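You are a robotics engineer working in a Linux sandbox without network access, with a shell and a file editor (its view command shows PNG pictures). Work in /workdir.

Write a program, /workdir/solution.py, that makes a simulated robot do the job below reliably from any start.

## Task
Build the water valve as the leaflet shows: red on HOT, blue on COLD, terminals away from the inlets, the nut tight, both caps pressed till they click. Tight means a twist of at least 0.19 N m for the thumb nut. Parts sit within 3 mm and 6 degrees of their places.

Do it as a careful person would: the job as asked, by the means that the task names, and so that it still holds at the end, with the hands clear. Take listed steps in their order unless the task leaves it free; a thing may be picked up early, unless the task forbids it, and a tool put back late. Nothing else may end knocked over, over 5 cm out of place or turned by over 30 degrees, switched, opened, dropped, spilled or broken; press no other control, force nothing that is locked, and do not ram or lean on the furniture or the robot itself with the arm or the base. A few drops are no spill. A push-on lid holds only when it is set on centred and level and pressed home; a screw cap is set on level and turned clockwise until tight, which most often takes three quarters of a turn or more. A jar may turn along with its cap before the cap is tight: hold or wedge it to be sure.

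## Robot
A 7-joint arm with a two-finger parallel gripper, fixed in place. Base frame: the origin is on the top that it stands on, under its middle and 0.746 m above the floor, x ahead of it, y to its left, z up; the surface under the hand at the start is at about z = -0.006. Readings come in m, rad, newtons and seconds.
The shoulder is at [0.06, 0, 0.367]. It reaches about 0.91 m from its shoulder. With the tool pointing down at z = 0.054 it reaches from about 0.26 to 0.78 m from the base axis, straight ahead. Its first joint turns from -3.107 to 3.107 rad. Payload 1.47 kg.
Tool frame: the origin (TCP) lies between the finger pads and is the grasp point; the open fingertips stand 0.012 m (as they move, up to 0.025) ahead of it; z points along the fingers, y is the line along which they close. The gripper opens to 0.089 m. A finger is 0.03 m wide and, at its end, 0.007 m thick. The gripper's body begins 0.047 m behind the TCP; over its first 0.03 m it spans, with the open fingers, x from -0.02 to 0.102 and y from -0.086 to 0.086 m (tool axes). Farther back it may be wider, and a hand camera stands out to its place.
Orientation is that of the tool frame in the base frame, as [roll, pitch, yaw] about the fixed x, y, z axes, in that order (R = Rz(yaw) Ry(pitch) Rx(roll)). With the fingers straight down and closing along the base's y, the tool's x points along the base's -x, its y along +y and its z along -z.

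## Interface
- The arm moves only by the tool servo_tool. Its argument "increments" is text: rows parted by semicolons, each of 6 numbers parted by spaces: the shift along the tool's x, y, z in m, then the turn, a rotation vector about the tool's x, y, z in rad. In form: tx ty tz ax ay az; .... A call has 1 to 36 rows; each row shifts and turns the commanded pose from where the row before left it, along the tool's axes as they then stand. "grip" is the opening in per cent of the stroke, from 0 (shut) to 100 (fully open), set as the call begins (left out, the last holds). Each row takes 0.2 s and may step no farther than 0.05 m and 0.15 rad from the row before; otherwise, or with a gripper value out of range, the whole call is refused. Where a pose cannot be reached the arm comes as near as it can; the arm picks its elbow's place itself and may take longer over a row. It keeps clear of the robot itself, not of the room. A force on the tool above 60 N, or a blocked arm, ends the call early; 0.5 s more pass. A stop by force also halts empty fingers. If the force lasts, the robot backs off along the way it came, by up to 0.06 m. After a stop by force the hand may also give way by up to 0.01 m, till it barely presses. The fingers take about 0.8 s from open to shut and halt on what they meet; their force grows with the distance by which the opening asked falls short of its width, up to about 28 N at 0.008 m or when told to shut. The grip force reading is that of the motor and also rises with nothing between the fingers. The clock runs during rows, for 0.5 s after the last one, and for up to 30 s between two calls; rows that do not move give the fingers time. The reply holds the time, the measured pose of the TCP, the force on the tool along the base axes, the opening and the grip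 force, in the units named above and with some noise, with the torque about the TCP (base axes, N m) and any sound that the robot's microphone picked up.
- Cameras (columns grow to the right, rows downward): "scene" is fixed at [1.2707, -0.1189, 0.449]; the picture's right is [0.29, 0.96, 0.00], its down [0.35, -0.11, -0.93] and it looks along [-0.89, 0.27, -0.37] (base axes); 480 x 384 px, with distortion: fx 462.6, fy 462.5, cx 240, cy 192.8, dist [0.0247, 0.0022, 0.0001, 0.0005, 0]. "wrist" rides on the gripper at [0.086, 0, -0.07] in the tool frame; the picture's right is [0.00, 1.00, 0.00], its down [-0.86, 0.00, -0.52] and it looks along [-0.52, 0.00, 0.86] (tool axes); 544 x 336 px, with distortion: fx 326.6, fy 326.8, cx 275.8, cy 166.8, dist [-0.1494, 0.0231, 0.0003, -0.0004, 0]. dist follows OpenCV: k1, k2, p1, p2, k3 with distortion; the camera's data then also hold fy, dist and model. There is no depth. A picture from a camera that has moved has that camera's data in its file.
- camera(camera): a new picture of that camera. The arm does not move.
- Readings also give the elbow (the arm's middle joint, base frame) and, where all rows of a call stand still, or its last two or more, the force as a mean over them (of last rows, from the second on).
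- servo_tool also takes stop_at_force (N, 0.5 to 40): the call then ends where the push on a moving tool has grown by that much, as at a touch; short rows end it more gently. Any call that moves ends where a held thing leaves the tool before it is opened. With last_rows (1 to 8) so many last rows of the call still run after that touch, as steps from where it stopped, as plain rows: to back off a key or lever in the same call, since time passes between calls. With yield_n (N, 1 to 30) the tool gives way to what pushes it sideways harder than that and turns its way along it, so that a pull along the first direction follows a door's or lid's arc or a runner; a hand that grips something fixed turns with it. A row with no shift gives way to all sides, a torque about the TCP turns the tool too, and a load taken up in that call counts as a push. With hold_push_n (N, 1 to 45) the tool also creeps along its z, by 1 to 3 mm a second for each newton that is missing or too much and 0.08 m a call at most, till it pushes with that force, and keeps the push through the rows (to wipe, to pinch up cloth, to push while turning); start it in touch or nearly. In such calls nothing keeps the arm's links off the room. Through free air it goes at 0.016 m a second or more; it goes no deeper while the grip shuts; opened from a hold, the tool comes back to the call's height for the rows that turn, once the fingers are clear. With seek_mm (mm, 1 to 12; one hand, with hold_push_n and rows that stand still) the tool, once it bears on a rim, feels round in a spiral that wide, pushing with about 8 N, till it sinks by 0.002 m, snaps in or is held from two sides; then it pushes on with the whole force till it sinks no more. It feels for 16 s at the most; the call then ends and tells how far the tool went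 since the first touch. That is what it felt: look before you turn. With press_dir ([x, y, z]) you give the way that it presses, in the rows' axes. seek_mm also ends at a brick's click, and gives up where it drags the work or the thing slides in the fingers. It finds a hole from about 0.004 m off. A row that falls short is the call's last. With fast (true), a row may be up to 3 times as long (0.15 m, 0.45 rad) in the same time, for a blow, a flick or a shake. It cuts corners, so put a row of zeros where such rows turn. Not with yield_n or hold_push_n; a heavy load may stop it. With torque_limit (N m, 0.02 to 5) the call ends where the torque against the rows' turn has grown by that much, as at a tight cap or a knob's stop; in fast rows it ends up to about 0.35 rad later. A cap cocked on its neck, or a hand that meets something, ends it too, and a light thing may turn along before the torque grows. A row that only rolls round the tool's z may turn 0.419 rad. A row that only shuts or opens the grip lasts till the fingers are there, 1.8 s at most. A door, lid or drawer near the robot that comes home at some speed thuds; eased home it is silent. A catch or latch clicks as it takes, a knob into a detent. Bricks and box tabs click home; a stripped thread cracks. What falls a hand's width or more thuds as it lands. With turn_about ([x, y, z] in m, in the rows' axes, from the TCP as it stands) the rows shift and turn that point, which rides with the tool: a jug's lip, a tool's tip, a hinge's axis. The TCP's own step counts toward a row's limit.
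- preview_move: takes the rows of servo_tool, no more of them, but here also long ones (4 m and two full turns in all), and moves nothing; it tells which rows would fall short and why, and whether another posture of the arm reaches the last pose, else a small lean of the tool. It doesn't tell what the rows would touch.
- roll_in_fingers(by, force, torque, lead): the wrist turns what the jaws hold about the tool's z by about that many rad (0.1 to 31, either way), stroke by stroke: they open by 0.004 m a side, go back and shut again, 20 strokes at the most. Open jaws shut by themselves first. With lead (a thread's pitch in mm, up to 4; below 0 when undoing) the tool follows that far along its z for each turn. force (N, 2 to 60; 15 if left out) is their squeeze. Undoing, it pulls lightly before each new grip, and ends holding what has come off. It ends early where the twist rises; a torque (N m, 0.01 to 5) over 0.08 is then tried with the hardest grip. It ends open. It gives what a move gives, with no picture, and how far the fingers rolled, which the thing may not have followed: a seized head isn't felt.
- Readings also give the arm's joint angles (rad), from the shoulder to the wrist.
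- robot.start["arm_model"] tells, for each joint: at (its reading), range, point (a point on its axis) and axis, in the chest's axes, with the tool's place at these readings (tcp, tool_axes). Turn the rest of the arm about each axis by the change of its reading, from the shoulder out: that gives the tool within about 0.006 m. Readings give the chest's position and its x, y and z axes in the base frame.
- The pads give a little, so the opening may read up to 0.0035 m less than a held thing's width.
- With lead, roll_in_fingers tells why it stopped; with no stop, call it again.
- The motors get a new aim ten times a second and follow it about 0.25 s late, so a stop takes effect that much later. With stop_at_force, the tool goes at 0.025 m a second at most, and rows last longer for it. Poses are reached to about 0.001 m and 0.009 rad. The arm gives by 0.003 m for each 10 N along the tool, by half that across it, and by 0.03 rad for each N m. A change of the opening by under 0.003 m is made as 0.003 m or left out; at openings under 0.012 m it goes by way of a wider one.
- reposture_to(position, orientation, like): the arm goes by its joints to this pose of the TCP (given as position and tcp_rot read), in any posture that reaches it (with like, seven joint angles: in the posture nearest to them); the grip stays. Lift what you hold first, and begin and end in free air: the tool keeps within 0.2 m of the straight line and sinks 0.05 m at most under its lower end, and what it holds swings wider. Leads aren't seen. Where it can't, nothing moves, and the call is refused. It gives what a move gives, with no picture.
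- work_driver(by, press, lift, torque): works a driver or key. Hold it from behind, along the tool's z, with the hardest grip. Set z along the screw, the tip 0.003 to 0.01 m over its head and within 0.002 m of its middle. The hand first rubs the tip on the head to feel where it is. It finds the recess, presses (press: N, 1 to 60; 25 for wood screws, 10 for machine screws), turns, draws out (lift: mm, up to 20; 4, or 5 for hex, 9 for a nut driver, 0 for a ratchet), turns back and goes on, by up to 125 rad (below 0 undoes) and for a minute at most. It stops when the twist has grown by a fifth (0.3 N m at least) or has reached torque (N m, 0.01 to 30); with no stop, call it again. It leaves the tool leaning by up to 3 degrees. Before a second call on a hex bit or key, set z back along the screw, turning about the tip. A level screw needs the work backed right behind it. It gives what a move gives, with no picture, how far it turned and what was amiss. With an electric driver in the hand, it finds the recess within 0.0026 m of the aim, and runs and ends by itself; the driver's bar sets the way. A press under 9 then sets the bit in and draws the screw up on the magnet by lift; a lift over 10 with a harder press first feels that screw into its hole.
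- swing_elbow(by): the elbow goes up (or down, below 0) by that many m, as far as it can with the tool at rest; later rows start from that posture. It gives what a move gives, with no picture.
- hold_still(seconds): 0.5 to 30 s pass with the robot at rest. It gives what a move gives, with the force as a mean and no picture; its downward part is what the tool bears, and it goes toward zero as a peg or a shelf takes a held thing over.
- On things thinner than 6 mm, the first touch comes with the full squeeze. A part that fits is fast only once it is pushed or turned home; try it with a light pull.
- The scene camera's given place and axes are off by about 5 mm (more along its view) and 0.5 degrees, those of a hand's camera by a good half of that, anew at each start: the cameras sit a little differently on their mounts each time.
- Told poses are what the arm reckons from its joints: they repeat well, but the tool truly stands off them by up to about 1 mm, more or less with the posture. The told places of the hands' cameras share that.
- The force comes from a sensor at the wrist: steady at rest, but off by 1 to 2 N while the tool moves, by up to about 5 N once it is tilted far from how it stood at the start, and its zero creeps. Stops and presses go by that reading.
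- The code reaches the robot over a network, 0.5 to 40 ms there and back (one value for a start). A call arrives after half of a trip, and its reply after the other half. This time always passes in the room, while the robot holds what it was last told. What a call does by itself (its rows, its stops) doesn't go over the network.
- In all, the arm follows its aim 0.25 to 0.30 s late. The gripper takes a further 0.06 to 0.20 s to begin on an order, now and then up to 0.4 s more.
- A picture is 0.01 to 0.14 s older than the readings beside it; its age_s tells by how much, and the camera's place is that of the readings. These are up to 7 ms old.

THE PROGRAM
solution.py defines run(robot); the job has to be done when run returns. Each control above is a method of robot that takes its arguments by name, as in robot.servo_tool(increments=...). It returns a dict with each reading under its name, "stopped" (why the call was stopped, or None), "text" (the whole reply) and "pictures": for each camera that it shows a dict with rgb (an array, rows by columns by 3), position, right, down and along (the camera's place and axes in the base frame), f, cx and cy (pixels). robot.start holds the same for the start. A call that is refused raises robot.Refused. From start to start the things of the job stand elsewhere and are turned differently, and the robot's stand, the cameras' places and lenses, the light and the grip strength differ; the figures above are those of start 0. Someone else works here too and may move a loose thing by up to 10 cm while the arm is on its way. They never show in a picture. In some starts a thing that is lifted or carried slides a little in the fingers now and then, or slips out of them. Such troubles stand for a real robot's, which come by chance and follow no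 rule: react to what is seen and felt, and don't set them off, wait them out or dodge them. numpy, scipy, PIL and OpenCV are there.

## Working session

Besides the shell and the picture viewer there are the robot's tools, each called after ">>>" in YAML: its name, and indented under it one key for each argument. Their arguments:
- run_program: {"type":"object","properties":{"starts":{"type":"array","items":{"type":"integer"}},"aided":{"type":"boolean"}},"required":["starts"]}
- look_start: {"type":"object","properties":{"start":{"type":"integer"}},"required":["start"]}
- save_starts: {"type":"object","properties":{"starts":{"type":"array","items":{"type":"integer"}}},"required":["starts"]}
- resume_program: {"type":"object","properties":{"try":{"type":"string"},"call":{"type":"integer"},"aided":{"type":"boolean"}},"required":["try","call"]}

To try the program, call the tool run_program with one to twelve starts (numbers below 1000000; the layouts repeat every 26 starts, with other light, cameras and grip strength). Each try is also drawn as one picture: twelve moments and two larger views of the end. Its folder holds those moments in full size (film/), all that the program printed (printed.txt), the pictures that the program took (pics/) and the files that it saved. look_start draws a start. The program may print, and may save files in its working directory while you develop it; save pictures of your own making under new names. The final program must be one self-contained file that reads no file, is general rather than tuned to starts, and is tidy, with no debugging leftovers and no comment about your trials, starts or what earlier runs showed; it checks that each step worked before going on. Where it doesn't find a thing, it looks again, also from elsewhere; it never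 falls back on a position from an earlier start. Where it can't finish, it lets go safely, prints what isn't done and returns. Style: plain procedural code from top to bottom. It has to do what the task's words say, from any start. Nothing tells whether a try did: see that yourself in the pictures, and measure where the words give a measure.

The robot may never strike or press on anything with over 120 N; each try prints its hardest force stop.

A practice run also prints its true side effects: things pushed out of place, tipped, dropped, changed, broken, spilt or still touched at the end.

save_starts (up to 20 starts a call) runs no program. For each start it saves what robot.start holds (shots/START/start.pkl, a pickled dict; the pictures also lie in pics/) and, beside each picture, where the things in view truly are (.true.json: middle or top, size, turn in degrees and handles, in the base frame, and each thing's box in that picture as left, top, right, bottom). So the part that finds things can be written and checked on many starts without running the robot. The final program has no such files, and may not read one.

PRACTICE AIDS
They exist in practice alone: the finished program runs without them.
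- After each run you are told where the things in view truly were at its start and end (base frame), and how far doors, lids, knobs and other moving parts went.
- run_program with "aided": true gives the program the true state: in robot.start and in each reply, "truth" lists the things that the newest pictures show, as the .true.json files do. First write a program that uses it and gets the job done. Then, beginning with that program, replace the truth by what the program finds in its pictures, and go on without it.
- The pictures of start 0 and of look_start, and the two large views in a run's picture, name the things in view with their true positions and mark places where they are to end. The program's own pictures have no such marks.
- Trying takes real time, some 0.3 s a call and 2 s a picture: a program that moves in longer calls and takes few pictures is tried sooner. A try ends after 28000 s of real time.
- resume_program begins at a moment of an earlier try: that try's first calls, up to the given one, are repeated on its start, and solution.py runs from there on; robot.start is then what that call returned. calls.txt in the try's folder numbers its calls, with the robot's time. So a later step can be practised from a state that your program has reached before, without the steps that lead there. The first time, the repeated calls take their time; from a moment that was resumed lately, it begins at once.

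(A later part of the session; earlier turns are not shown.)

```bash
cd /workdir; cat src/d_move.py src/e_find.py
```

```text
# ---------------------------------------------------------------- moving

def hand(place, heading, tilt=0.0):
    """A tool pose. The camera looks toward the heading; a tilt above 0 swings the fingers that way."""
    return frame(place, heading, PI - tilt)


def tilt_of(pose):
    return np.arctan2(-pose[2, 0], -pose[2, 2])


def inward(place):
    """The heading from a place to the shoulder."""
    return np.arctan2(place[1], place[0] - SHOULDER[0]) + PI


def polar(pose):
    """A tool pose as distance, direction to the shoulder, height, turn of the wrist and tilt."""
    place = pose[:3, 3]
    return np.array([np.hypot(*(place - SHOULDER)[:2]), inward(place), place[2],
                     wrap(yaw_of(pose) - inward(place)), tilt_of(pose)])


def from_polar(distance, direction, height, turn=0.0, tilt=0.0):
    place = (SHOULDER[0] - distance * np.cos(direction), -distance * np.sin(direction), height)
    return hand(place, direction + turn, tilt)


def posture(pose, most_roll=2.85):
    """Joint angles, elbow up, for a tool pose, and whether the pose is within reach."""
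    wrist = apply(pose, (0, 0, -246.8)) - SHOULDER
    swing = np.arctan2(wrist[1], wrist[0])
    out = np.array([np.cos(swing), np.sin(swing), 0])
    slant = np.arctan2(pose[:3, 2] @ out, -pose[2, 2])
    ahead, above = wrist @ out - 76 * np.cos(slant), wrist[2] - 76 * np.sin(slant)
    span, upper, fore = np.hypot(ahead, above), 297.7, 351.2
    elbow = np.arccos(np.clip((upper ** 2 + fore ** 2 - span ** 2) / (2 * upper * fore), -1, 1))
    lift = np.arccos(np.clip((upper ** 2 + span ** 2 - fore ** 2) / (2 * upper * span), -1, 1))
    second, fourth = np.arctan2(ahead, above) - lift - 0.1773, PI + 0.3998 - elbow
    roll = -wrap(yaw_of(pose) - swing - PI)
    joints = [swing, second, 0.0, fourth, 0.0, PI - slant - second - fourth, roll]
    return joints, 158 < span < 640 and abs(roll) <= most_roll and second > -0.75


def hand_boxes(width, opening):
    """Half of the gripper as boxes in the tool frame, with the room that a finger needs to open."""
    tip, inner, outer = fingertip(width), width / 2, opening / 2
    return [(-15, 15, inner, outer + 7, tip - 15, tip), (-15, 15, inner, outer + 14, tip - 38, tip - 15),
            (-20, 20, 0, outer + 38, -47, tip - 38), (-22, 22, 0, 86, -200, -44), (20, 104, 0, 20, -200, -47),
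            (-50, 50, 0, 50, -300, -105), (-115, 0, 0, 70, -300, -205)]


@cache
def hand_points():
    """Points on the outside of the gripper's body, its camera and the wrist, in the tool frame."""
    return np.vstack([grid((-20, 20), (-86, -43, 0, 43, 86), (-77, -47)), grid((60, 102), (-18, 18), (-90, -47)),
                      grid((-15, 15), (-60, 60), (-20,))] + [circle(0, 0, z, 55, 14)[:, :3] for z in range(-290, -100, 30)])


def room(points):
    """How far points are from the leaflet and the robot's stand."""
    gaps = box_gap(STAND, points)
    if W.leaflet is not None:
        near = local(W.leaflet, points)
        sheet = 0.454 * near[..., 2] - 0.891 * near[..., 1]
        gaps = np.minimum(gaps, np.maximum(box_gap((-210, 210, 0, 400, -50, 265), near), sheet))
    return gaps


def note(reply):
    """Keeps the readings of a reply."""
    W.reply, W.width = reply, reply['width'] * 1000
    W.tool = frame(np.multiply(reply['position'], 1000))
    W.tool[:3, :3] = Rotation.from_euler('xyz', reply['tcp_rot']).as_matrix()
    W.aim, W.heard = W.tool, W.heard + str(reply.get('heard') or '')
    if W.held and (W.width < 2.5 or 'left the tool' in (reply['stopped'] or '')):
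        lost, W.held = W.held, None
        lose(lost.kind)
        raise Setback('it slipped out of the fingers')
    if W.held and W.width < W.held.width - 5:
        W.held.width = W.width
        raise Setback('it moved in the fingers')
    return reply


def expect(kind, pose):
    """Notes a place at which to look first for a part of that kind."""
    W.loose.append(SimpleNamespace(kind=kind, pose=pose, score=1.0, lead=0.0))


def lose(kind):
    """Notes that a part went astray under the hand."""
    W.astray.add(kind)
    expect(kind, frame((*W.tool[:2, 3], W.table)))
    expect(kind, W.valve)


def servo(rows, **options):
    text = '; '.join(' '.join(f'{value:.6f}' for value in row) for row in rows)
    return note(W.robot.servo_tool(increments=text, **options))


def slide(goal, step=35.0, pause=0, opening=None, **options):
    """Moves the tool in a straight line; gives why it stopped early, or None."""
    start = W.aim
    way = goal[:3, 3] - start[:3, 3]
    turn = Rotation.from_matrix(between(start, goal)[:3, :3]).as_rotvec()
    count = int(min(max(np.linalg.norm(way) / step, np.linalg.norm(turn) / 0.12) + 1, 36 - pause))
    rows = [np.append(Rotation.from_rotvec(-turn * i / count).apply(way @ start[:3, :3] / 1000), turn) / count
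            for i in range(count)]
    if opening is not None:
        options['grip'] = float(np.clip(opening / 0.89, 0, 100))
    stopped = servo(rows + [np.zeros(6)] * pause, **options)['stopped']
    if not stopped and np.linalg.norm(W.tool[:3, 3] - goal[:3, 3]) < 15:
        W.aim = goal
    elif stopped and "row's line" in stopped:
        W.aim = shifted(start, way * ((W.tool[:3, 3] - start[:3, 3]) @ way) / max(way @ way, 1e-9))
    return stopped


def set_fingers(opening):
    slide(W.aim, pause=2, opening=opening)


def swing(goal):
    """Moves the arm by its joints."""
    try:
        stopped = note(W.robot.reposture_to(
            position=(goal[:3, 3] / 1000).tolist(), like=[float(angle) for angle in posture(goal)[0]],
            orientation=Rotation.from_matrix(goal[:3, :3]).as_euler('xyz').tolist()))['stopped']
    except W.robot.Refused:
        stopped = any(slide(from_polar(*where)) for where in np.linspace(polar(W.aim), polar(goal), 5)[1:])
    if stopped:
        raise Setback('the arm was stopped on its way')
    if np.linalg.norm(W.tool[:3, 3] - goal[:3, 3]) < 15:
        W.aim = goal


def drawn_back(pose, height):
    """The pose drawn back along the fingers until it is at least that high over the table."""
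    return pose @ frame((0, 0, max(W.table + height - pose[2, 3], 0) / pose[2, 2]))


def overhead(pose):
    """A pose above the given one from which the hand and its load pass over the valve."""
    where = polar(drawn_back(pose, 85))
    where[2] = max(where[2], W.table + CRUISE)
    for _ in range(20):
        if not posture(from_polar(*where), PI)[1]:
            where[0] += 5 * np.sign(450 - where[0])
    return from_polar(*where)


def travel(goal):
    """Takes the hand up and then, round the leaflet, to above the goal."""
    start, end = overhead(W.aim), overhead(goal)
    if start[2, 3] > W.aim[2, 3] + 12:
        if abs(tilt_of(W.aim)) > 0.05:
            slide(drawn_back(W.aim, 85))
        slide(start)
    points = np.vstack([hand_points(), grid((-25, 25), (-50, 50), (50,))])
    needed = min(25, room(apply(start, points)).min() - 3, room(apply(end, points)).min() - 3)
    first, last = polar(start), polar(end)
    half = (first + last) / 2
    routes = [[]] + [[half + (back, aside, 0, 0, 0)] for back in (0, -70, -140) for aside in (0, -0.2, 0.2, -0.4, 0.4)]
    routes += [[np.where(np.arange(5) == 2, W.table + height, ends) for ends in (first, last)] for height in (260, 350)]
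    for route in routes:
        stops = [first, *route, last]
        path = [from_polar(*where) for a, b in zip(stops, stops[1:]) for where in np.linspace(a, b, 14)]
        if all(posture(from_polar(*stop))[1] for stop in route) and min(room(apply(pose, points)).min() for pose in path) >= needed:
            break
    for stop in route:
        swing(from_polar(*stop))
    swing(end)


def picture():
    return prepare(W.robot.camera(camera='wrist')['pictures']['wrist'], W.tool, W.width)


def picture_from(pose):
    travel(pose)
    slide(pose, pause=1, opening=89)
    return picture()


def can_reach(pose):
    return posture(pose)[1] and room(apply(pose, hand_points())).min() > 20


def view_down(place, height, aside=0.0):
    """A tool pose, at least that high over the table, from which the camera looks down at a place."""
    distance = np.hypot(place[0] - SHOULDER[0], place[1])
    eye = np.clip(distance + 30, 330 + 0.3 * height, 790 - 0.45 * height)
    slant = np.arctan2(eye - distance, height + 100)
    pose = from_polar(eye, inward(place), 0, 0, slant - 0.5) @ frame((-86, aside, 70))
    pose[2, 3] = W.table + height
    if height < 330 and not can_reach(pose):
        return view_down(place, height + 15, 0.8 * aside)
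    return pose

# ---------------------------------------------------------------- finding things

def best_of(results):
    return max(results, key=lambda result: result[0], default=(0, None))


def find_valve():
    """Looks over the table from high up until the valve shows."""
    found = []
    for direction in (0, 0.45, -0.45, 0.9, -0.9):
        pic = picture_from(from_polar(380, PI + direction, 390, 0, -0.5))
        for place in blobs(pic, THING, 65, W.table + 15, 3)[0]:
            poses = [frame(place - 15 * UP, yaw) @ frame((0, 27, 0)) for yaw in np.arange(60) * PI / 30]
            _, pose = best_of(match(pic, 'valve', pose, 24) for pose in poses)
            pose = refine([pic], 'valve', match(pic, 'valve', pose, 24)[1], (0, 1, 5))
            found.append((match(pic, 'valve', pose, 1)[0], pose))
        score, W.valve = best_of(found)
        print('valve', round(float(score), 2))  #D
        if score > 0.45:
            break
    if score < 0.35:
        raise Trouble('the valve was not found')
    return pic


def survey(height):
    """Pictures of the table all round the valve."""
    spots = [(-330, -190), (-330, 60), (-110, 60), (-110, -190), (110, -190), (110, 60), (330, 60), (330, -190)]
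    return [picture_from(view_down(apply(W.valve, (x, y, 0)), height)) for x, y in spots]


def find_leaflet(pics):
    """Finds the front edge of the leaflet as the border of the table that no picture shows."""
    cells = grid(np.arange(-700, 700, 5), np.arange(-200, 700, 5), (0,))
    bare, seen = np.zeros(len(cells)), np.zeros(len(cells), bool)
    for pic in pics:
        pixels = project(pic, apply(W.valve, cells))
        visible = shown(pic, pixels)
        bare, seen = np.maximum(bare, layer_at(pic, TABLE, pixels) * visible), seen | visible
    windows = sliding_window_view(np.float32((2 * bare - 1) * seen).reshape(280, 180), (121, 70))
    rim = grid(np.arange(-225, 226, 10), np.arange(-15, 140, 10), (0,))
    offset = box_gap((-210, 210, 0, 400, -99, 99), rim)
    rim, sign = rim[abs(offset) < 20], np.sign(offset[abs(offset) < 20])
    places = grid(np.arange(-300, 301, 5), np.arange(50, 400, 5), (0,))
    found = []
    for yaw in np.arange(-0.7, 0.71, 0.025):
        index = np.rint((places[0] + apply(frame(yaw=yaw), rim) - cells[0]) / 5).astype(int)
        scores = np.tensordot(np.float32(sign), windows[index[:, 0], index[:, 1]], 1) / len(sign)
        found.append((scores.max(), W.valve @ frame(places[scores.argmax()], yaw)))
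    score, W.leaflet = best_of(found)
    print('leaflet', round(float(score), 2), between(W.valve, W.leaflet)[:2, 3].round(), round(yaw_of(between(W.valve, W.leaflet)), 2))  #D


def valve_heading():
    """The heading along the valve's row of cups that suits the wrist better."""
    return min((yaw_of(W.valve), yaw_of(W.valve) + PI), key=lambda heading: abs(wrap(heading - inward(W.valve[:3, 3]))))


def fit_valve(pics):
    """Fits the valve's pose and the camera's mounting to pictures taken from several sides."""
    for _ in range(2):
        poses = [refine([pic], 'valve', match(pic, 'valve', W.valve, 30)[1], (0, 1, 2, 5), (7, 5, 3)) for pic in pics]
        effect = np.vstack([np.hstack([np.eye(3), -pic.told[:3, :2]]) for pic in pics])
        offsets = np.ravel([pose[:3, 3] - W.valve[:3, 3] for pose in poses])
        change = least_squares(lambda values: effect @ values - offsets, np.zeros(5), loss='soft_l1').x
        turn = np.median([yaw_of(between(W.valve, pose)) for pose in poses])
        W.valve = shifted(W.valve, change[:3], turn * UP)
        W.mount[:2] += change[3:]
    W.valve = refine(pics, 'valve', W.valve, (0, 1, 2, 5, 6, 7, 9, 10, 11), (4, 3, 2))
    if np.median([match(pic, 'valve', W.valve, 0)[0] for pic in pics]) < 0.4:
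        raise Trouble('the valve could not be measured')


def measure_valve():
    """Finds the valve's pose and the camera's mounting together, from close pictures and one touch."""
    W.bare_valve = []
    target = apply(W.valve, (0, -25, 35))
    for turn, height in ((-2.7, 180), (-2, 240), (-1.3, 175), (-0.6, 240), (0, 150), (0.6, 240), (1.3, 175), (2, 240), (2.7, 180)):
        pose = hand((*target[:2], W.table + height), inward(target) + turn) @ frame((0.4 * height - 75, 0, 0))
        if can_reach(pose):
            W.bare_valve.append((pose, picture_from(pose)))
    pics = [pic for _, pic in W.bare_valve]
    fit_valve(pics)
    W.table = W.valve[2, 3]

    rim = hand(apply(W.valve, (SIDES[0], -63.7, 60 + fingertip(0))), valve_heading())
    travel(rim)
    slide(shifted(rim, 20 * UP), opening=0, pause=4)
    if not slide(shifted(rim, -15 * UP), step=1, stop_at_force=3):
        raise Trouble('the valve was not felt where it was seen')
    rise = W.tool[2, 3] - rim[2, 3]
    W.mount[:3] += rise * pics[0].told[2, :3]
    W.valve = refine(pics, 'valve', shifted(W.valve, rise * UP), (0, 1, 5, 6, 7, 8, 9, 10, 11), (2, 1.5))
    W.table = W.valve[2, 3]
    print('measured', W.valve[:3, 3].round(1), round(yaw_of(W.valve), 3), 'mount', W.mount.round(1), 'rise', round(rise, 1), [round(float(match(pic, 'valve', W.valve, 0)[0]), 2) for pic in pics])  #D
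    return pics


def is_round(kind):
    return 'boxes' not in SHAPES[kind]


def upright(pose):
    return pose[2, 2] > 0.99999


def resting_poses(kind, fallen):
    """The ways in which a part can rest on the table, with its middle over the origin."""
    poses = []
    for lean in PARTS[kind].leans if fallen else (0,):
        yaws = [0] if is_round(kind) and lean in (0, PI) else np.arange(24) * PI / (24 if kind == 'yoke plate' else 12)
        spins = (0,) if is_round(kind) or not lean else (-0.35, PI / 2, PI + 0.35)
        for pose in (frame(yaw=yaw, lean=lean, spin=spin) for yaw in yaws for spin in spins):
            poses.append(shifted(pose, (*-middle(kind, pose)[:2], W.table - skin(kind, pose)[:, 2].min())))
    if kind == 'yoke plate':
        poses = [frame((0, 0, W.table + (0 if fallen else 12)), yaw) for yaw in np.arange(24) * PI / 24]
    return poses


def settle(pics, kind, pose, free=(0, 1)):
    """A part's pose fitted to pictures, with its turn on the table where that shows."""
    if kind.endswith('solenoid'):
        spun = [pose @ frame(yaw=yaw) for yaw in np.arange(-7, 8) * 0.07]
        pose = max(spun, key=lambda pose: sum(match(pic, kind, pose, 4)[0] for pic in pics[:3]))
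    return refine(pics, kind, pose, free if is_round(kind) and abs(pose[2, 2]) > 0.99 else (*free, 5))


def on_worktop(place):
    x, y, _ = local(W.valve, place)
    return (abs(x) < 600 and -450 < y < 320 and not (abs(x) < 80 and -86 < y < 32)
            and room(np.array([*place[:2], W.table])) > -25)


def in_view(pic, kind, pose):
    return shown(pic, project(pic, hull(kind, pose))).all()


def on_fixtures(kind, pose):
    """The share of a part that would lie where something else has been since the start."""
    points = apply(pose, np.outer(np.linspace(0.1, 0.9, 5), UP * height_of(kind)))
    return np.mean((W.fixtures.query(points)[0] < 6) | (room(points) < 3))


def agreement(pics, kind, pose, reach):
    """A part's mean score, leaving out the pictures that show it worst."""
    scores = sorted(match(pic, kind, pose, reach)[0] for pic in pics)
    return np.mean(scores[len(scores) // 3:]) - (0.13 * on_fixtures(kind, pose) if kind in W.astray else 0)


def search(pics, kind, fallen=False, near=None):
    """Where the pictures show such a part on the table, or near a place: scores and poses, the best first."""
    paint, radius, height = PARTS[kind].patch
    poses, found = resting_poses(kind, fallen), []
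    for pic in pics:
        places, size = blobs(pic, paint, radius, W.table + (min(height, radius) if fallen else height), 8)
        for place in filter(on_worktop, places) if near is None else [near]:
            if near is None and sum(score for score, pose in found if np.linalg.norm((middle(kind, pose) - place)[:2]) < 15) > 0.6:
                continue
            score, pose = best_of(match(pic, kind, shifted(pose, (*place[:2], 0)), int(min(max(size, 20 * fallen) + 4, 30))) for pose in poses)
            views = [view for view in pics if in_view(view, kind, pose)]
            views = sorted(views, key=lambda view: np.linalg.norm(view.told[:3, 3] - pose[:3, 3]))[:5 if near is None else 8]
            if score > 0.3 and views and agreement(views, kind, pose, 5) > 0.3:
                pose = settle(views, kind, pose)
                found.append((agreement(views, kind, pose, 2), pose))
    found.sort(key=lambda result: -result[0])
    return [(score, pose) for i, (score, pose) in enumerate(found) if all(apart(pose, other) > 12 for _, other in found[:i])]


def overlap(part, other):
    return gap(part.kind, local(part.pose, skin(other.kind, other.pose))).min() < -1 or apart(part.pose, other.pose) < 8


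def has_room(kind, pose):
    """Whether a part in that pose stays out of the table, the valve and the fitted parts."""
    points = skin(kind, pose)
    gaps = [gap(other, local(place, points)).min() for other, place in [('valve', W.valve)] + W.fitted]
    return min(points[:, 2].min() - W.table, *gaps) > -3.5


def take_stock(pics, sought=None):
    """Brings the list of loose parts up to date. A part's lead is how much better it fits the
    pictures than anything else in its place. The sought kind is also looked for on other faces."""
    kinds = sorted({kind for kind, _, _ in STEPS[len(W.fitted):]})
    found = [SimpleNamespace(kind=kind, pose=pose, score=score - 0.04 * fallen)
             for kind in kinds for fallen in range(1 + (kind == sought)) for score, pose in search(pics, kind, fallen)
             if score > 0.3 and has_room(kind, pose)]
    for part in found:
        rivals = [other for other in found if other is not part and apart(part.pose, other.pose) < 70]
        part.lead = part.score - max((other.score for other in rivals if overlap(part, other) or overlap(other, part)), default=0)
    W.loose = found + [part for part in W.loose
                       if part.pose is W.valve or sum(in_view(pic, part.kind, part.pose) for pic in pics) < 2]
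    return found


def promise(part):
    """How likely it is that a part is what and where it seems, and can be taken."""
    misses = sum(apart(part.pose, tool) < 25 for tool in W.misses)
    return part.score + 2 * min(part.lead, 0) - 0.06 * misses


def pictures_round(kind, pose):
    """Slanting pictures of a part from the sides that the hand can reach."""
    place = middle(kind, pose)
    height = 90 if gap('valve', local(W.valve, place)) > 90 else 130
    headings = np.arctan2(pose[1, 2], pose[0, 2]) + np.arange(6) * PI / 3
    tools = [hand((*place[:2], W.table + height), heading) @ frame((0.9 * height - 25, 0, 0)) for heading in headings]
    return [picture_from(tool) for tool in sorted(filter(can_reach, tools), key=lambda tool: polar(tool)[3])]


def any_attitude(pics, kind, place):
    """The score and the pose of a part that lies near a place at any angle, as when it leans on something."""
    views = [pic for pic in pics if shown(pic, project(pic, place), 15)]
    offsets, reach = grid(*[np.arange(-14, 15)] * 3), 26
    shifts = [(pic, np.rint(project(pic, place + offsets) - project(pic, place)).clip(-reach, reach).astype(int).T + reach)
              for pic in views[::1 + len(views) // 6]]

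    def placed(pose):
        pose = shifted(pose, place - apply(pose, min(PARTS[kind].patch[2], height_of(kind) / 2) * UP))
        total = np.mean([scores(pic, kind, pose, reach)[row, col] for pic, (col, row) in shifts], axis=0)
        return total.max(), shifted(pose, offsets[total.argmax()])

    def polished(pose):
        for reaches in ((4, 3), (2, 1.5)):
            clear = sorted(views, key=lambda pic: match(pic, kind, pose, 2)[0])[len(views) // 3:]
            pose = refine(clear, kind, pose, range(6), reaches)
        return agreement(views, kind, pose, 1) * has_room(kind, pose), pose

    if len(views) < 2:
        return 0, None
    random = np.random.default_rng(0)
    turns = Rotation.from_quat(random.normal(size=(120 if is_round(kind) else 400, 4))).as_rotvec()
    found = [placed(shifted(frame(), 0, turn)) for turn in turns]
    for count, spread in ((8, 0.2), (4, 0.1)):
        found = sorted(found, key=lambda result: -result[0])[:count]
        found = [best_of([best] + [placed(shifted(best[1], 0, turn)) for turn in random.normal(0, spread, (10, 3))]) for best in found]
    return best_of(polished(pose) for _, pose in found)


def mouth(pic, pose, height, widest):
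    """The radius inside which the end face of a part, at that height, is no longer plain."""
    radii = widest - np.arange(35) / 10
    pixels = np.float32([project(pic, apply(pose, circle(0, 0, height, radius, 72)[:, :3])) for radius in radii])
    shades = np.log(cv2.remap(pic.tones, pixels, None, cv2.INTER_CUBIC).max(2).clip(0) + 240.0).reshape(35, 12, 6).mean(2)
    differs = abs(shades - shades[0]) > 0.08
    differs[-1] = True
    return np.median(radii[differs.argmax(0)].reshape(2, 6).mean(0))


def foot_down(pics, kind, pose):
    """The pose, or the pose end over end where the pictures show the foot's wider mouth at the top."""
    mark, height = SHAPES[kind].get('mark'), height_of(kind)
    if not mark and kind not in REVERSIBLE:
        return pose
    evidence = pose[2, 2] * (0.05 if kind in W.astray else 0.7)
    for pic in pics if mark else ():
        eye = local(pose, camera(pic)[:3, 3])
        facing = (eye[2] - height / 2) / np.linalg.norm(eye)
        if abs(facing) > 0.45 and in_view(pic, kind, pose):
            radius = mouth(pic, refine([pic], kind, pose, (0, 1), (2, 1.5)), height * (facing > 0), mark + 1.6)
            evidence += facing ** 3 * np.clip(mark - radius, -0.4, 0.4)
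            print('    mouth', np.array([facing, radius]))  #D
    print('  ends', round(float(evidence), 2))  #D
    return flipped(kind, pose) if evidence < 0 else pose


def look_on_table(hunch):
    """Looks for a part near a place; gives its score, its pose and the pictures. A part that isn't
    plainly standing is also looked at from all round."""
    kind = hunch.kind
    pics = [picture_from(view_down(middle(kind, hunch.pose), 135, aside)) for aside in (-45, 45)]
    seen = [part for part in take_stock(pics, kind) if part.kind == kind and apart(part.pose, hunch.pose) < 45]
    W.loose = [other for other in W.loose if not any(other is same for same in seen)]
    part = max(seen, key=promise, default=None)
    print('locate', kind, hunch.pose[:2, 3].round(), round(float(promise(hunch)), 2), part and np.array([*part.pose[:2, 3].round(), part.pose[2, 2], part.score, part.lead]))  #D
    if part is None or (part.lead < -0.05 and part.score - part.lead > 0.55):
        return 0, None, pics
    pose = foot_down(pics, kind, settle(pics, kind, part.pose, (0, 1, 2)))
    if kind not in W.astray and upright(pose) and part.score > 0.55 and part.lead > 0.05 and abs(pose - part.pose)[2, 3] < 4.5:
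        return part.score, pose, pics

    pics += pictures_round(kind, part.pose)
    place = middle(kind, part.pose)
    score, pose = best_of(found for fallen in (False, True) for found in search(pics, kind, fallen, place))
    print('  round', len(pics), round(float(score), 2), pose is not None and pose[:3, 2:].T.ravel())  #D
    if score < 0.7:
        other_score, other_pose = any_attitude(pics, kind, place)
        print('  any', round(float(other_score), 2), other_pose is not None and other_pose[:3, 2:].T.ravel())  #D
        if other_score > score + 0.05:
            return other_score - 0.05, foot_down(pics, kind, other_pose), pics
    return score, score and foot_down(pics, kind, settle(pics, kind, pose, (0, 1, 2))), pics


def look_on_valve(kind):
    """The same for a part that fell on the valve: it is sought where the pictures of the valve have changed."""
    pics = [changes(picture_from(tool), earlier) for tool, earlier in W.bare_valve]
    score, pose = best_of(any_attitude(pics, kind, place) for place in new_patches(pics, kind))
    print('on valve', kind, round(float(score), 2), pose is not None and between(W.valve, pose)[:3, 2:].T.ravel())  #D
    return score, score and foot_down(pics, kind, pose), pics


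def new_patches(pics, kind):
    """Places on the valve where most of the pictures show the part's colour."""
    paint, radius, _ = PARTS[kind].patch
    cells = apply(W.valve, grid(np.arange(-99, 100, 3), np.arange(-105, 52, 3), np.arange(9, 112, 3)))
    votes = np.sort([layer_at(pic, paint, project(pic, cells)) for pic in pics], axis=0)[len(pics) // 4:].mean(0)
    votes = uniform_filter(votes.reshape(67, 53, 35) ** 3, 3 if radius < 10 else 5).ravel()
    places = []
    while votes.max() > 0.12 and len(places) < 3:
        places.append(cells[votes.argmax()])
        print('  patch', local(W.valve, places[-1]).round(), votes.max().round(2))  #D
        votes[np.linalg.norm(cells - places[-1], axis=1) < 25] = 0
    return places


def locate(kind):
    """Finds a loose part of that kind and measures it from close by; gives it and the pictures."""
    empty = []
    for height, least in ((None, 0.45), (230, 0.4), (300, 0.3), (180, 0.2)):
        if height:
            take_stock(survey(height), kind)
        if height == 300:
            expect(kind, W.valve)
        for _ in range(6):
            hunches = [part for part in W.loose if part.kind == kind and promise(part) > least
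                       and (part.score > 0.62 or all(apart(part.pose, pose) > 30 for pose in empty))]
            if not hunches:
                break
            hunch = max(hunches, key=promise)
            W.loose = [part for part in W.loose if part is not hunch]
            if hunch.pose is not W.valve and not on_worktop(hunch.pose[:3, 3]):
                continue
            score, pose, pics = look_on_valve(kind) if hunch.pose is W.valve else look_on_table(hunch)
            if score > (0.5 if least > 0.35 else 0.44):
                part = SimpleNamespace(kind=kind, pose=pose, score=max(score, 0.7), lead=1.0)
                W.loose = [other for other in W.loose if other.pose is not W.valve and not overlap(part, other)] + [part]
                return part, pics
            empty.append(hunch.pose)
    raise Trouble('it was not found')
```

```bash
cd /workdir; cat src/f_pick.py
```

```text
# ---------------------------------------------------------------- taking parts

def known_things(skip=None):
    """Kinds and poses of the valve and of the parts that are surely there."""
    return [('valve', W.valve)] + W.fitted + [(part.kind, part.pose) for part in W.loose
                                              if part is not skip and part.lead > 0 and part.score > 0.45]


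def surroundings(skip=None):
    return np.vstack([skin(kind, pose) for kind, pose in known_things(skip)])


def clutter(pics, place, reach):
    """Points near a place where the pictures show something that isn't known."""
    points = grid(*[np.arange(-reach, reach, 4)] * 2, (4, 12, 20, 30)) + (*place[:2], W.table)
    free, taken = room(points) < 15, np.zeros(len(points), bool)
    for pic in pics:
        pixels = project(pic, points)
        bare = layer_at(pic, TABLE, pixels) > 0.3
        free |= bare & shown(pic, pixels)
        taken |= ~bare & shown(without(pic, known_things()), pixels)
    return points[taken & ~free]


def hand_gaps(tool, width, opening, points):
    """How far each point is from the gripper."""
    near = local(tool, points)
    near[:, 1] = abs(near[:, 1])
    return np.min([box_gap(box, near) for box in hand_boxes(width, opening)], axis=0)


def crowding(tool, width, opening, points):
    """The cost of a tool pose: it grows as things come near, and is infinite where it can't be taken."""
    corners = np.vstack([grid(box[:2], (-box[3], box[3]), box[5:]) for box in hand_boxes(width, opening)[:5]])
    corners = apply(tool, np.vstack([corners, hand_points()]))
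    height = corners[:, 2] - W.table
    if not posture(tool)[1] or height[:4].min() < 0 or height[4:].min() < 3:
        return np.inf
    least = min(hand_gaps(tool, width, opening, points).min(initial=99), room(corners).min() / 2)
    return 0.4 * max(6 - least, 0) + 4 * max(1 - least, 0) + (0.2 + 2 * abs(tilt_of(tool))) * abs(polar(tool)[3])


def cheapest(choices):
    return min(choices, key=lambda choice: choice[0])


def placement(kind, seat, grip):
    """The cost and the tool pose of the best way to seat a part that is held with that grip."""
    if kind == 'yoke plate':
        return cheapest((abs(polar(tool)[3]) / 5, tool) for tool in (seat @ frame(yaw=yaw) @ grip for yaw in (0, PI)))
    yaws = np.array([0.35, -0.35, PI / 2, -PI / 2, PI - 0.35, PI + 0.35]) - yaw_of(grip) if is_round(kind) else [0]
    width, points = PARTS[kind].width, np.vstack([skin(*thing) for thing in [('valve', W.valve)] + W.fitted])
    points = points[points[:, 2] > seat[2, 3] + PARTS[kind].tip + 4]
    return cheapest((crowding(tool, width, width + 5, points), tool) for tool in (seat @ frame(yaw=yaw) @ grip for yaw in yaws))


def upright_grasps(part):
    """Ways to take a standing part: a first cost, the pose of the fingertips, and the tilt at which
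    the part must be set down to be taken anew, or None where it can be fitted as it is held."""
    spec, foot = PARTS[part.kind], part.pose[:3, 3]
    if part.kind == 'yoke plate':
        on_rest = foot[2] > W.table + 6
        for turn, tilt, offset in grid((0, PI), TILTS, (-38.5, 38.5) if on_rest else (0, -38.5, 38.5, -50, 50)):
            place = apply(part.pose, (offset, 0, 0))
            place[2] = max(foot[2] + spec.tip, W.table + 0.1 + 15 * abs(np.sin(tilt)))
            yield 3 * abs(tilt) + 0.08 * abs(offset), hand(place, yaw_of(part.pose) + turn, tilt), None
        return
    for turn, tilt, offset in grid(np.arange(36) * PI / 18, TILTS, (0, -5, 5, -9, 9)):
        dip = 15 * abs(np.sin(tilt)) + offset * np.sin(tilt)
        tips = hand(foot + max(spec.tip, spec.shoulder + 2 + dip) * UP, yaw_of(part.pose) + turn, tilt) @ frame((offset, 0, 0))
        if tilt == 0 and not (offset and part.kind == 'thumb nut'):
            yield 0.1 * abs(offset), tips, None
        yield 7 + 3 * abs(tilt) + 0.1 * abs(offset), tips, tilt


def fallen_grasps(part):
    """The same for a part that lies on another face. A change of tilt stands it up, or lays it down
    when it is upside down; where there is no room for that, it is first moved to a free place."""
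    axis, floor = part.pose[:3, 2], max(skin(part.kind, part.pose)[:, 2].min(), W.table)
    capsized = axis[2] < -0.9
    heights = height_of(part.kind) * np.array([0.5, 0.3, 0.7, 0.12, 0.88])
    ups = [hand((0, 0, 0), 0, tilt)[2, :3] for tilt in TILTS]
    for turn, tilt, height, offset in grid(np.arange(24), TILTS, heights, (0, -7, 7, -11, 11, -13, 13)):
        in_line = turn % (2 if capsized else 12) == 0
        if not in_line and (height != heights[0] or abs(tilt) > 0.7):
            continue
        tips = hand(apply(part.pose, height * UP), np.arctan2(axis[1], axis[0]) + turn * PI / 12, tilt) @ frame((offset, 0, 0))
        depth = min((tips[2, 3] - 15 * abs(np.sin(tilt)) - floor - 0.8) / np.cos(tilt), 10)
        if depth < 1:
            continue
        tips = tips @ frame((0, 0, depth))
        cost = 0.05 * abs(offset) + 0.05 * abs(height - heights[0])
        yield cost + 14 + 3 * abs(tilt), tips, tilt
        for new_tilt, up in zip(TILTS, ups) if in_line else ():
            lean = np.arccos(np.clip(up @ (axis @ tips[:3, :3]), -1, 1))
            lean = min(lean, PI - lean) if part.kind in REVERSIBLE else lean
            if lean < (1.9 if capsized else PARTS[part.kind].steady):
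                yield cost + 6 * abs(lean - PI / 2 * capsized) + abs(tilt) + abs(new_tilt), tips, new_tilt


def bite(tips, own):
    """How wide a part is between the pads, where its middle lies across them, and how deep they hold it."""
    near = local(tips, own)
    inside = np.minimum(15 - abs(near[:, 0]), -near[:, 2])
    covered = inside >= min(-1.5, inside.max())
    across, inside = near[covered, 1], inside[covered]
    low, high = across.min(), across.max()
    return high - low, (low + high) / 2, min(inside[across < low + 0.4].max(), inside[across > high - 0.4].max())


def choose_grasp(part, seat, pics):
    """The best way to take a part."""
    kind, own = part.kind, skin(part.kind, part.pose)
    points, unknown = surroundings(part), clutter(pics, part.pose[:3, 3], 120)
    points = points[np.linalg.norm(points - part.pose[:3, 3], axis=1) < 70 + 6 * (points[:, 2] - W.table)]
    best, spot = SimpleNamespace(cost=60, tool=None), free_spot()
    for cost, tips, new_tilt in sorted((upright_grasps if upright(part.pose) else fallen_grasps)(part), key=lambda way: way[0]):
        if cost >= best.cost:
            break
        width, centre, depth = bite(tips, own)
        tool = tips @ frame((0, centre, -fingertip(width)))
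        grip = between(part.pose, tool)
        cost += 0.3 * max(7 - depth, 0) + 9 * (depth < 1.8) + 20 * (upright(part.pose) and abs(width - PARTS[kind].width) > 1)
        cost += 3 * sum(apart(tool, miss) < 25 and np.linalg.norm((tool - miss)[:3, :3]) < 0.5 for miss in W.misses)
        if cost >= best.cost or not posture(tool)[1] or not can_reach(overhead(tool)):
            continue
        if new_tilt is not None:
            cost += crowding(shifted(lowered(kind, grip, hand(spot, inward(spot), new_tilt)), -0.5 * UP), width, width, points[:0])
        if cost < best.cost:
            extra, opening = cheapest((crowding(tool, width, width + play, points) + price, width + play)
                                      for play, price in ((13, 0), (7, 0.8)))
            cost += extra + min(0.15 * (hand_gaps(tool, width, opening, unknown) < 3).sum(), 15)
        if cost < best.cost and new_tilt is None:
            cost += placement(kind, seat, grip)[0]
        if cost < best.cost:
            best = SimpleNamespace(cost=cost, tool=tool, width=width, opening=opening, new_tilt=new_tilt)
    if best.tool is None:
        W.misses.append(part.pose)
        raise Setback('the fingers can not get at it')
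    print('grasp', round(best.cost, 1), 'polar', polar(best.tool), 'grip', between(best.tool, part.pose)[:3, 3], 'yaw', round(yaw_of(between(part.pose, best.tool)), 2), np.array([best.width, best.opening]), best.new_tilt, len(unknown))  #D
    return best


def still_there(part):
    """Takes a picture and checks that the part stands where it was measured."""
    pic = picture()
    score = likeness(without(pic, known_things(part), 1), part.kind, part.pose)
    print('  there', round(float(score), 2))  #D
    if score < 0.2:
        raise Setback('it is no longer where it was seen')
    return pic


def take(part, grasp, pics):
    """Grips a part, measures where it sits in the fingers, and lifts it."""
    kind, tool = part.kind, grasp.tool
    top = hull(kind, part.pose)[:, 2].max() - W.table
    ready = drawn_back(tool, top + 42 + 15 * abs(np.sin(tilt_of(tool))))
    W.misses.append(tool)
    travel(ready)
    slide(drawn_back(ready, 100), opening=grasp.opening, pause=2)
    stopped = slide(ready, step=5, stop_at_force=5)
    pics = pics + [still_there(part)]
    stopped = stopped or slide(tool @ frame((0, 0, -4)), step=4, stop_at_force=4) or slide(tool, step=1, stop_at_force=2.5)
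    if W.tool[2, 3] > tool[2, 3] + 3:
        raise Setback('the fingers did not get down to it')
    if stopped:
        slide(shifted(W.aim, 0.6 * UP))
    pose = settle(pics + [still_there(part)], kind, part.pose, (0, 1, 2))
    set_fingers(0)
    width = W.width
    if not (grasp.width - 4 if upright(part.pose) else 4) < width < grasp.width + (2 if upright(part.pose) else 6):
        set_fingers(max(grasp.opening, width + 8))
        raise Setback(f'the fingers shut to {width:.0f} mm')
    centre = bite(W.tool @ frame((0, 0, fingertip(width))), skin(kind, pose))[1]
    gripped = shifted(pose, -centre * W.tool[:3, 1])
    if not is_round(kind) and upright(pose):
        gripped = settle([picture()], kind, gripped)
    print('  held', between(W.tool, part.pose)[:3, 3], between(W.tool, pose)[:3, 3], between(W.tool, gripped)[:3, 3], np.round([yaw_of(between(part.pose, p)) for p in (pose, gripped)], 3), round(W.width, 1))  #D
    W.misses.pop()
    W.loose = [other for other in W.loose if other is not part]
    W.held = SimpleNamespace(kind=kind, width=width, grip=between(gripped, W.tool))
    lift = max(height for height in (8, 20, 40, 60) if height == 8 or posture(shifted(W.aim, height * UP))[1])
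    if slide(shifted(W.aim, lift * UP), step=5, stop_at_force=8):
        let_go()
        lose(kind)
        raise Setback('it is caught')


def lowered(kind, grip, tool):
    """The tool pose at which the held part just touches the table."""
    return shifted(tool, (W.table - skin(kind, tool @ np.linalg.inv(grip))[:, 2].min()) * UP)


def free_spot():
    """A bare place on the table, in easy reach and as far from everything as can be."""
    cells = grid(np.arange(100, 900, 5), np.arange(-500, 600, 5), (W.table,))
    bare = np.zeros(len(cells), bool)
    for pic in W.overview:
        pixels = project(pic, cells)
        bare = np.where(shown(pic, pixels), layer_at(pic, TABLE, pixels) > 0.3, bare)
    bare = cv2.morphologyEx(np.uint8(bare).reshape(160, 220), cv2.MORPH_CLOSE, np.ones((2, 2)))
    space = 5 * cv2.distanceTransform(bare, cv2.DIST_L2, 3).ravel()
    for part in W.loose:
        space = np.minimum(space, np.linalg.norm((cells - part.pose[:3, 3])[:, :2], axis=1) - 15)
    near = local(W.valve, cells)
    space = np.min([space, room(cells) - 40, gap('valve', near) - 40, 60 - near[:, 1]], axis=0)
    return cells[np.argmax(np.minimum(space, 120) - 0.3 * abs(np.linalg.norm((cells - SHOULDER)[:, :2], axis=1) - STAGE))]


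def let_go(play=7):
    width, W.held = W.width, None
    set_fingers(width + play)


def set_down(tilt):
    """Sets the held part on a free place, turned so that it is easy to take again."""
    held = W.held
    spot = free_spot()
    points, ways = surroundings(), []
    for turn in np.arange(-6, 7) * PI / 12:
        tool = lowered(held.kind, held.grip, hand(spot, inward(spot) + turn, tilt))
        pose = tool @ np.linalg.inv(held.grip)
        askew = 0 if abs(pose[2, 2]) > 0.8 else abs(np.sin(np.arctan2(pose[1, 2], pose[0, 2]) - inward(spot)))
        ways.append((crowding(tool, held.width, held.width + 14, points) + askew, tool))
    tool = cheapest(ways)[1]
    print('set down', spot.round(), polar(tool))  #D
    travel(shifted(tool, 70 * UP))
    slide(shifted(tool, 60 * UP))
    slide(shifted(tool, 10 * UP), step=5, stop_at_force=4) or slide(shifted(tool, -4 * UP), step=1, stop_at_force=2.5)
    pose = W.tool @ np.linalg.inv(held.grip)
    slide(shifted(W.aim, 0.3 * UP))
    expect(held.kind, pose)
    let_go(16)
    slide(W.aim @ frame((0, 0, -45)), step=12)


def fetch(kind, seat):
    """Ends with a part of that kind held so that it can be fitted."""
    for _ in range(7):
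        part, pics = locate(kind)
        grasp = choose_grasp(part, seat, pics)
        if not upright(part.pose):
            W.astray.add(kind)
        if grasp.new_tilt is not None:
            W.overview = W.overview[-20:] + [picture_from(view_down(free_spot(), 300))]
        take(part, grasp, pics)
        if grasp.new_tilt is None:
            return
        set_down(grasp.new_tilt)
    raise Trouble('it could not be stood up')
```

```bash
cd /workdir; cat src/g_fit.py src/z_run.py
```

```text
# ---------------------------------------------------------------- fitting parts

def press(force, rows=3, **options):
    """Pushes straight down with that force."""
    servo([np.zeros(6)] * rows, hold_push_n=force, press_dir=(-W.aim[2, :3]).tolist(), **options)


def line_up(seat):
    """Carries the held part to just above its place; gives the tool pose at which it is home."""
    held, spec = W.held, PARTS[W.held.kind]
    home = placement(held.kind, seat, held.grip)[1]
    above = shifted(home, (spec.entry - spec.seat + 14) * UP)
    travel(above)
    slide(above, step=20, pause=1)
    pic = picture()
    carried = W.tool @ np.linalg.inv(held.grip)
    valve = refine([without(pic, W.fitted + [(held.kind, carried)])], 'valve', W.valve, (0, 1, 2))
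    error = valve[:3, 3] - W.valve[:3, 3] + W.aim[:3, 3] - W.tool[:3, 3]
    print('  line up', polar(home), 'valve', valve[:3, 3] - W.valve[:3, 3], 'servo', W.aim[:3, 3] - W.tool[:3, 3], 'sag', np.array([likeness(pic, held.kind, shifted(carried, -sag * UP), 1) for sag in range(-1, 7)]))  #D
    return shifted(home, np.clip(error, -2.5, 2.5))


def lower_in(home):
    """Lowers the held part until it bears, feeling for the hole where it bears too soon."""
    kind, spec = W.held.kind, PARTS[W.held.kind]
    depth = spec.entry - spec.seat
    enough = {'yoke plate': 12, 'thumb nut': 9, 'red cap': 9, 'blue cap': 9}.get(kind, 1.5)
    spots = np.vstack([np.zeros((1, 6)), circle(0, 0, 0, 0.6, 6), circle(0, 0, 0, 1.2, 12)])[:, :3]
    for spot in spots if kind == 'yoke plate' else spots[:1]:
        slide(shifted(home, spot + (depth + 7) * UP), step=5, stop_at_force=3)
        slide(shifted(home, spot - 3 * UP), step=2, stop_at_force=3)
        if W.tool[2, 3] - home[2, 3] > enough and kind != 'yoke plate':
            print('  first', W.tool[:3, 3] - home[:3, 3])  #D
            slide(shifted(home, -3 * UP), step=1, stop_at_force=6)
        print('  in', W.tool[:3, 3] - home[:3, 3], W.reply['contact_force'], W.reply.get('heard'))  #D
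        if W.tool[2, 3] - home[2, 3] < enough:
            return
        if kind == 'yoke plate':
            slide(shifted(W.aim, 3 * UP))
    if kind != 'yoke plate':
        press(8, seek_mm=2.5)
        print('  seek', W.tool[:3, 3] - home[:3, 3], W.reply['contact_force'], W.reply['stopped'], W.reply.get('heard'))  #D
    if W.tool[2, 3] - home[2, 3] > enough + 5:
        raise Setback('it did not go in')


def tighten():
    """Turns the thumb nut down until the twist is there; the margin asked for shrinks where the pads slide."""
    W.held = None
    for torque in (0.3, 0.3, 0.3, 0.28, 0.26, 0.24, 0.22, 0.2):
        reply = note(W.robot.roll_in_fingers(by=31, force=25, torque=torque, lead=1.0))
        print('  roll', torque, local(W.valve, W.tool[:3, 3]), reply['fingers rolled'], reply['stopped'], reply.get('heard'))  #D
        if W.width < PARTS['thumb nut'].width:
            lose('thumb nut')
            raise Setback('it fell off the stud')
        if 'torque' in (reply['stopped'] or ''):
            return
    print('thumb nut: the pads slide on it, so that its twist could not be confirmed')


def touch_top(kind, seat):
    """Sets the fingertips on a fitted part; gives the tool pose at which they touch it when it is home."""
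    opening = 0 if is_round(kind) else 18
    top = hand(apply(seat, (height_of(kind) + fingertip(opening)) * UP), yaw_of(W.aim))
    slide(shifted(W.aim, (top[2, 3] + 24 - W.aim[2, 3]) * UP), step=10)
    slide(shifted(top, 20 * UP), step=10, opening=opening, pause=3)
    slide(shifted(top, -6 * UP), step=1.5, stop_at_force=2.5)
    return top


def click_home():
    """Presses on a cap, harder and harder, until it clicks; the hand gives way to the sides."""
    for force in (20, 32, 45, 45):
        if 'snap' not in W.heard:
            press(force, rows=10, yield_n=2)
            print('  press', W.reply['contact_force'], W.reply['stopped'], W.heard)  #D
    if 'snap' not in W.heard:
        slide(shifted(W.aim, -3 * UP), step=0.5, pause=3)
    if 'snap' not in W.heard:
        print('A cap took the full push, but no click was heard.')
    press(2, rows=10, yield_n=1)
    print('  eased', local(W.valve, W.tool[:3, 3]), W.reply['contact_force'])  #D


def square_up(kind, seat, home):
    """Looks at the terminals of a seated solenoid and turns it until they point the right way."""
    for _ in range(4):
        pics = [picture_from(view_down(apply(seat, (0, 15, 0)), 145, aside)) for aside in (-30, 30)]
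        pose = max((seat @ frame(yaw=yaw) for yaw in np.arange(-15, 16) * 0.1), key=lambda pose: agreement(pics, kind, pose, 4))
        askew = yaw_of(between(seat, settle(pics, kind, pose)))
        print('  askew', round(np.degrees(askew), 1), round(float(agreement(pics, kind, pose, 4)), 2))  #D
        if abs(askew) < 0.035:
            return
        travel(home)
        slide(shifted(home, 50 * UP), opening=PARTS[kind].width + 5, pause=3)
        slide(shifted(home, 4 * UP), step=4, stop_at_force=3)
        if W.tool[2, 3] < home[2, 3] + 9:
            set_fingers(0)
            slide(seat @ frame(yaw=-askew) @ between(seat, W.aim), pause=1)
            let_go(5)
        slide(shifted(W.aim, 50 * UP), step=10)


def fit(kind, seat):
    """Puts the held part in its place, lets go and feels that it sits there."""
    home = line_up(seat)
    W.heard = ''
    lower_in(home)
    if kind == 'thumb nut':
        tighten()
    else:
        let_go(5)
    top = touch_top(kind, seat)
    print('  top', W.tool[:3, 3] - top[:3, 3])  #D
    if W.tool[2, 3] > top[2, 3] + 2.5:
        press(8, seek_mm=2)
        print('  rub', W.tool[:3, 3] - top[:3, 3], W.reply['stopped'])  #D
    rise = W.tool[2, 3] - top[2, 3]
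    if kind == 'thumb nut' and rise > 2.5:
        raise Trouble('the thumb nut did not go down')
    if not -4 < rise < 2.5:
        lose(kind)
        raise Setback('it does not sit in its place')
    if kind.endswith('cap'):
        click_home()
    slide(shifted(top, 20 * UP), step=5)
    if kind.endswith('solenoid'):
        square_up(kind, seat, home)
    W.fitted.append((kind, seat))


def recover():
    """Gets the hand clear and empty after a setback."""
    slide(drawn_back(W.aim @ frame((0, 0, -20)), 100), step=12)
    if W.held:
        set_down(tilt_of(W.aim))


def do_step(kind, seat):
    for attempt in range(10):
        try:
            if attempt:
                recover()
            fetch(kind, seat)
            return fit(kind, seat)
        except Setback as why:
            print(f'{kind}: {why}; trying again')
            print('SETBACK', why)  #D
    raise Trouble('it went wrong too often')


def look_round():
    """Finds the valve, the leaflet and the loose parts."""
    first = find_valve()
    W.overview = survey(335) + [first]
    find_leaflet(W.overview)
    pics = W.overview + measure_valve()
    find_leaflet(pics)
    travel(W.aim)
    take_stock(pics)
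    W.fixtures = KDTree(clutter(pics, W.valve[:3, 3], 500))
    print('fixtures', W.fixtures.n)  #D


def run(robot):
    vars(W).update(robot=robot, mount=np.zeros(6), table=-6.0, green=0.2, red=-0.2, leaflet=None,
                   heard='', held=None, misses=[], loose=[], fitted=[], astray=set())
    note(robot.start)
    try:
        slide(shifted(W.aim, max(390 - W.aim[2, 3], 0) * UP), opening=89)
        look_round()
        for kind, x, y in STEPS:
            do_step(kind, W.valve @ frame((x, y, PARTS[kind].seat)))
        print('The valve is built.')
    except (Trouble, Setback) as why:
        print(f'Stopped: {why}. Not fitted:', ', '.join(kind for kind, _, _ in STEPS[len(W.fitted):]))
    for _ in range(3):
        with suppress(Setback):
            recover()
            slide(overhead(W.aim))
            return
```

```bash
cd /workdir/dev; cat ed.py build.py chk.py tg.py; ls; ls /workdir /workdir/tries 2>/dev/null | tail -50
```

```text
def edit(name,*pairs):
    import glob
    f=glob.glob('/workdir/src/'+name+'_*.py')[0] if len(name)==1 else name
    s=open(f).read()
    for p in pairs:
        if len(p)==2:
            a,b=p;assert s.count(a)==1,(f,s.count(a),a);s=s.replace(a,b)
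        else:
            a,z,b=p;i=s.index(a);j=s.index(z,i+1) if z else len(s);s=s[:i]+b+s[j:]
    open(f,'w').write(s)
import sys,glob,re
src=''.join(open(f).read() for f in sorted(glob.glob('/workdir/src/[a-z]_*.py')))
if 'final' in sys.argv:
    src=''.join(l for l in src.splitlines(True) if not l.rstrip().endswith('#D'))
else:
    src=''.join((l.replace('print(','dprint(',1) if l.rstrip().endswith('#D') else l) for l in src.splitlines(True))
    for f in sys.argv[1:]: src+='\n'+open(f).read()
    src+=open('/workdir/dev/tail.py').read()
compile(src,'s','exec');open('/workdir/solution.py','w').write(src);print(len(src.splitlines()),'lines')
import pickle,sys,numpy as np,glob
T={'valve diaphragm':[(-29,0,44.5),(29,0,44.5)],'valve plunger':[(-29,0,55),(29,0,55)],'guide tube':[(-29,0,66.5),(29,0,66.5)],'red solenoid':[(-29,7.5,70.7)],'blue solenoid':[(29,7.5,70.7)],'yoke plate':[(0,0,85.2)],'thumb nut':[(0,0,95.2)],'inlet screen':[(-29,-52,61.3),(29,-52,61.3)],'red dust cap':[(-29,-52,62.8)],'blue dust cap':[(29,-52,62.8)]}
for d in sorted(sum([glob.glob('/workdir/runs/'+a+'/log.pkl') for a in sys.argv[1:]],[])):
  L,st=pickle.load(open(d,'rb'));V=st['valve'];vy=np.degrees(np.arctan2(V[1,0],V[0,0]));last={};slips=[]
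  for i,(n,name,k,q,stk,_) in enumerate(L):
    if 'left the tool' in (q.get('stopped') or ''): slips.append('%d:%s'%(n,'<'.join(s.split(':')[0] for s in stk[1:4])))
    for t in q.get('truth') or []:
      if t['name'] in T:
        p=(np.array(t['centre'])*1000-V[:3,3])@V[:3,:3]
        for j,g in enumerate(T[t['name']]):
          if np.linalg.norm((p-g)[:2])<12 and abs(p-g)[2]<8: last[t['name'],j]=(np.linalg.norm(p-g),(t['yaw']-vy+180)%360-180,t['tilt'])
  bad=[]
  for nm in T:
    for j in range(len(T[nm])):
      if (nm,j) not in last: bad.append(nm+' MISSING');continue
      e,y,t=last[nm,j]
      if e>2.2 or t>3 or ('sol' in nm and abs(y)>3): bad.append('%s e%.1f y%.0f t%d'%(nm,e,y,t))
  print(d[14:-8],bad[:5],'rolls',[k['torque'] for n,name,k,q,*_ in L if name=='roll_in_fingers'][2:],slips)
from load import *
from multiprocessing import Pool
import io,contextlib,os
P=load('abcdefg');W=P.W;cv2.setNumThreads(1)
def f(d):
    r=d.split('/')[-1]
    pics,tr=loadrun(P,r);W.valve,W.mount=pickle.load(open(d+'/cal.pkl','rb'));W.table=W.valve[2,3]
    W.overview=pics[1:9];W.astray=set();W.held=None;W.misses=[];W.loose=[];W.fitted=[];out=[];t0=time.time()
    with contextlib.redirect_stdout(io.StringIO()):
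        if os.path.exists(d+'/stock.pkl') and 'new' not in sys.argv: W.leaflet,W.loose=pickle.load(open(d+'/stock.pkl','rb'))
        else:
            P.find_leaflet(pics);P.take_stock(pics);pickle.dump((W.leaflet,W.loose),open(d+'/stock.pkl','wb'))
    t1=time.time()
    out.append('spot %s'%P.local(W.valve,P.free_spot())[:2].round())
    for kind,x,y in P.STEPS:
        seat=W.valve@P.frame((x,y,P.PARTS[kind].seat))
        h=max((p for p in W.loose if p.kind==kind),key=P.promise,default=None)
        if h is None: out.append(kind+' NONE');W.fitted.append((kind,seat));continue
        t=min((t for t in tr if t['name']!='plate rest'),key=lambda t:np.linalg.norm(tpos(t)-h.pose[:2,3])-4*(NAMES.get(t['name'],t['name'])==kind));e=np.linalg.norm(tpos(t)-h.pose[:2,3])
        if NAMES.get(t['name'],t['name'])!=kind or e>5: out.append('%s WRONG %s %.0f p%.2f'%(kind,t['name'],e,P.promise(h)))
        else:
            v=[p for p in pics if P.in_view(p,kind,h.pose)]
            b=io.StringIO()
            try:
                with contextlib.redirect_stdout(b): g=P.choose_grasp(h,seat,v);tool,op,nt=g.tool,g.opening,g.new_tilt
                c=float(b.getvalue().split()[1])
                if P.promise(h)<.55: out.append('%s p%.2f'%(kind,P.promise(h)))
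                if c>(5 if nt is None else 10) or 'all' in sys.argv: out.append('%s c%.1f r%d t%.2f o%d %s'%(kind,c,P.polar(h.pose)[0],P.tilt_of(tool),op-P.PARTS[kind].width,'' if nt is None else 'STAGE')+(b.getvalue() if 'all' in sys.argv else ''))
            except (P.Trouble,P.Setback) as e: out.append(kind+' NOGRASP %s %s'%(P.polar(h.pose)[0],P.local(W.valve,h.pose[:3,3])))
        W.loose=[p for p in W.loose if p is not h and not P.overlap(h,p)];W.fitted.append((kind,seat))
    print(r[9:],'%d %d'%(t1-t0,time.time()-t1),'; '.join(out),flush=True)
if __name__=='__main__':
    with Pool(2) as p: p.map(f,sorted(glob.glob('/workdir/runs/'+sys.argv[1])),1)
build.py
calls.py
cfg.py
chk.py
crops.py
drop.py
e1.py
e2.py
e3.py
e4.py
e5.py
e6.py
ed.py
ev.py
ev2.py
ev3.py
fallen.py
final_018.py
fitdev.py
fp.py
fv.py
geo.py
held.py
ins.py
l2.py
lib0.py
load.py
mont.py
pm.py
pm2.py
slid.py
src_v1
sv.py
sy.py
t.py
t1.py
t2.py
t2c.py
t3.py
t4.py
t5.py
t6.py
t7.py
t8.py
t9.py
tail.py
tf.py
tg.py
trk.py
ts.py
v0.pkl
zc.py
/workdir:
dev
pics
runs
shots
solution.py
src
start0
```

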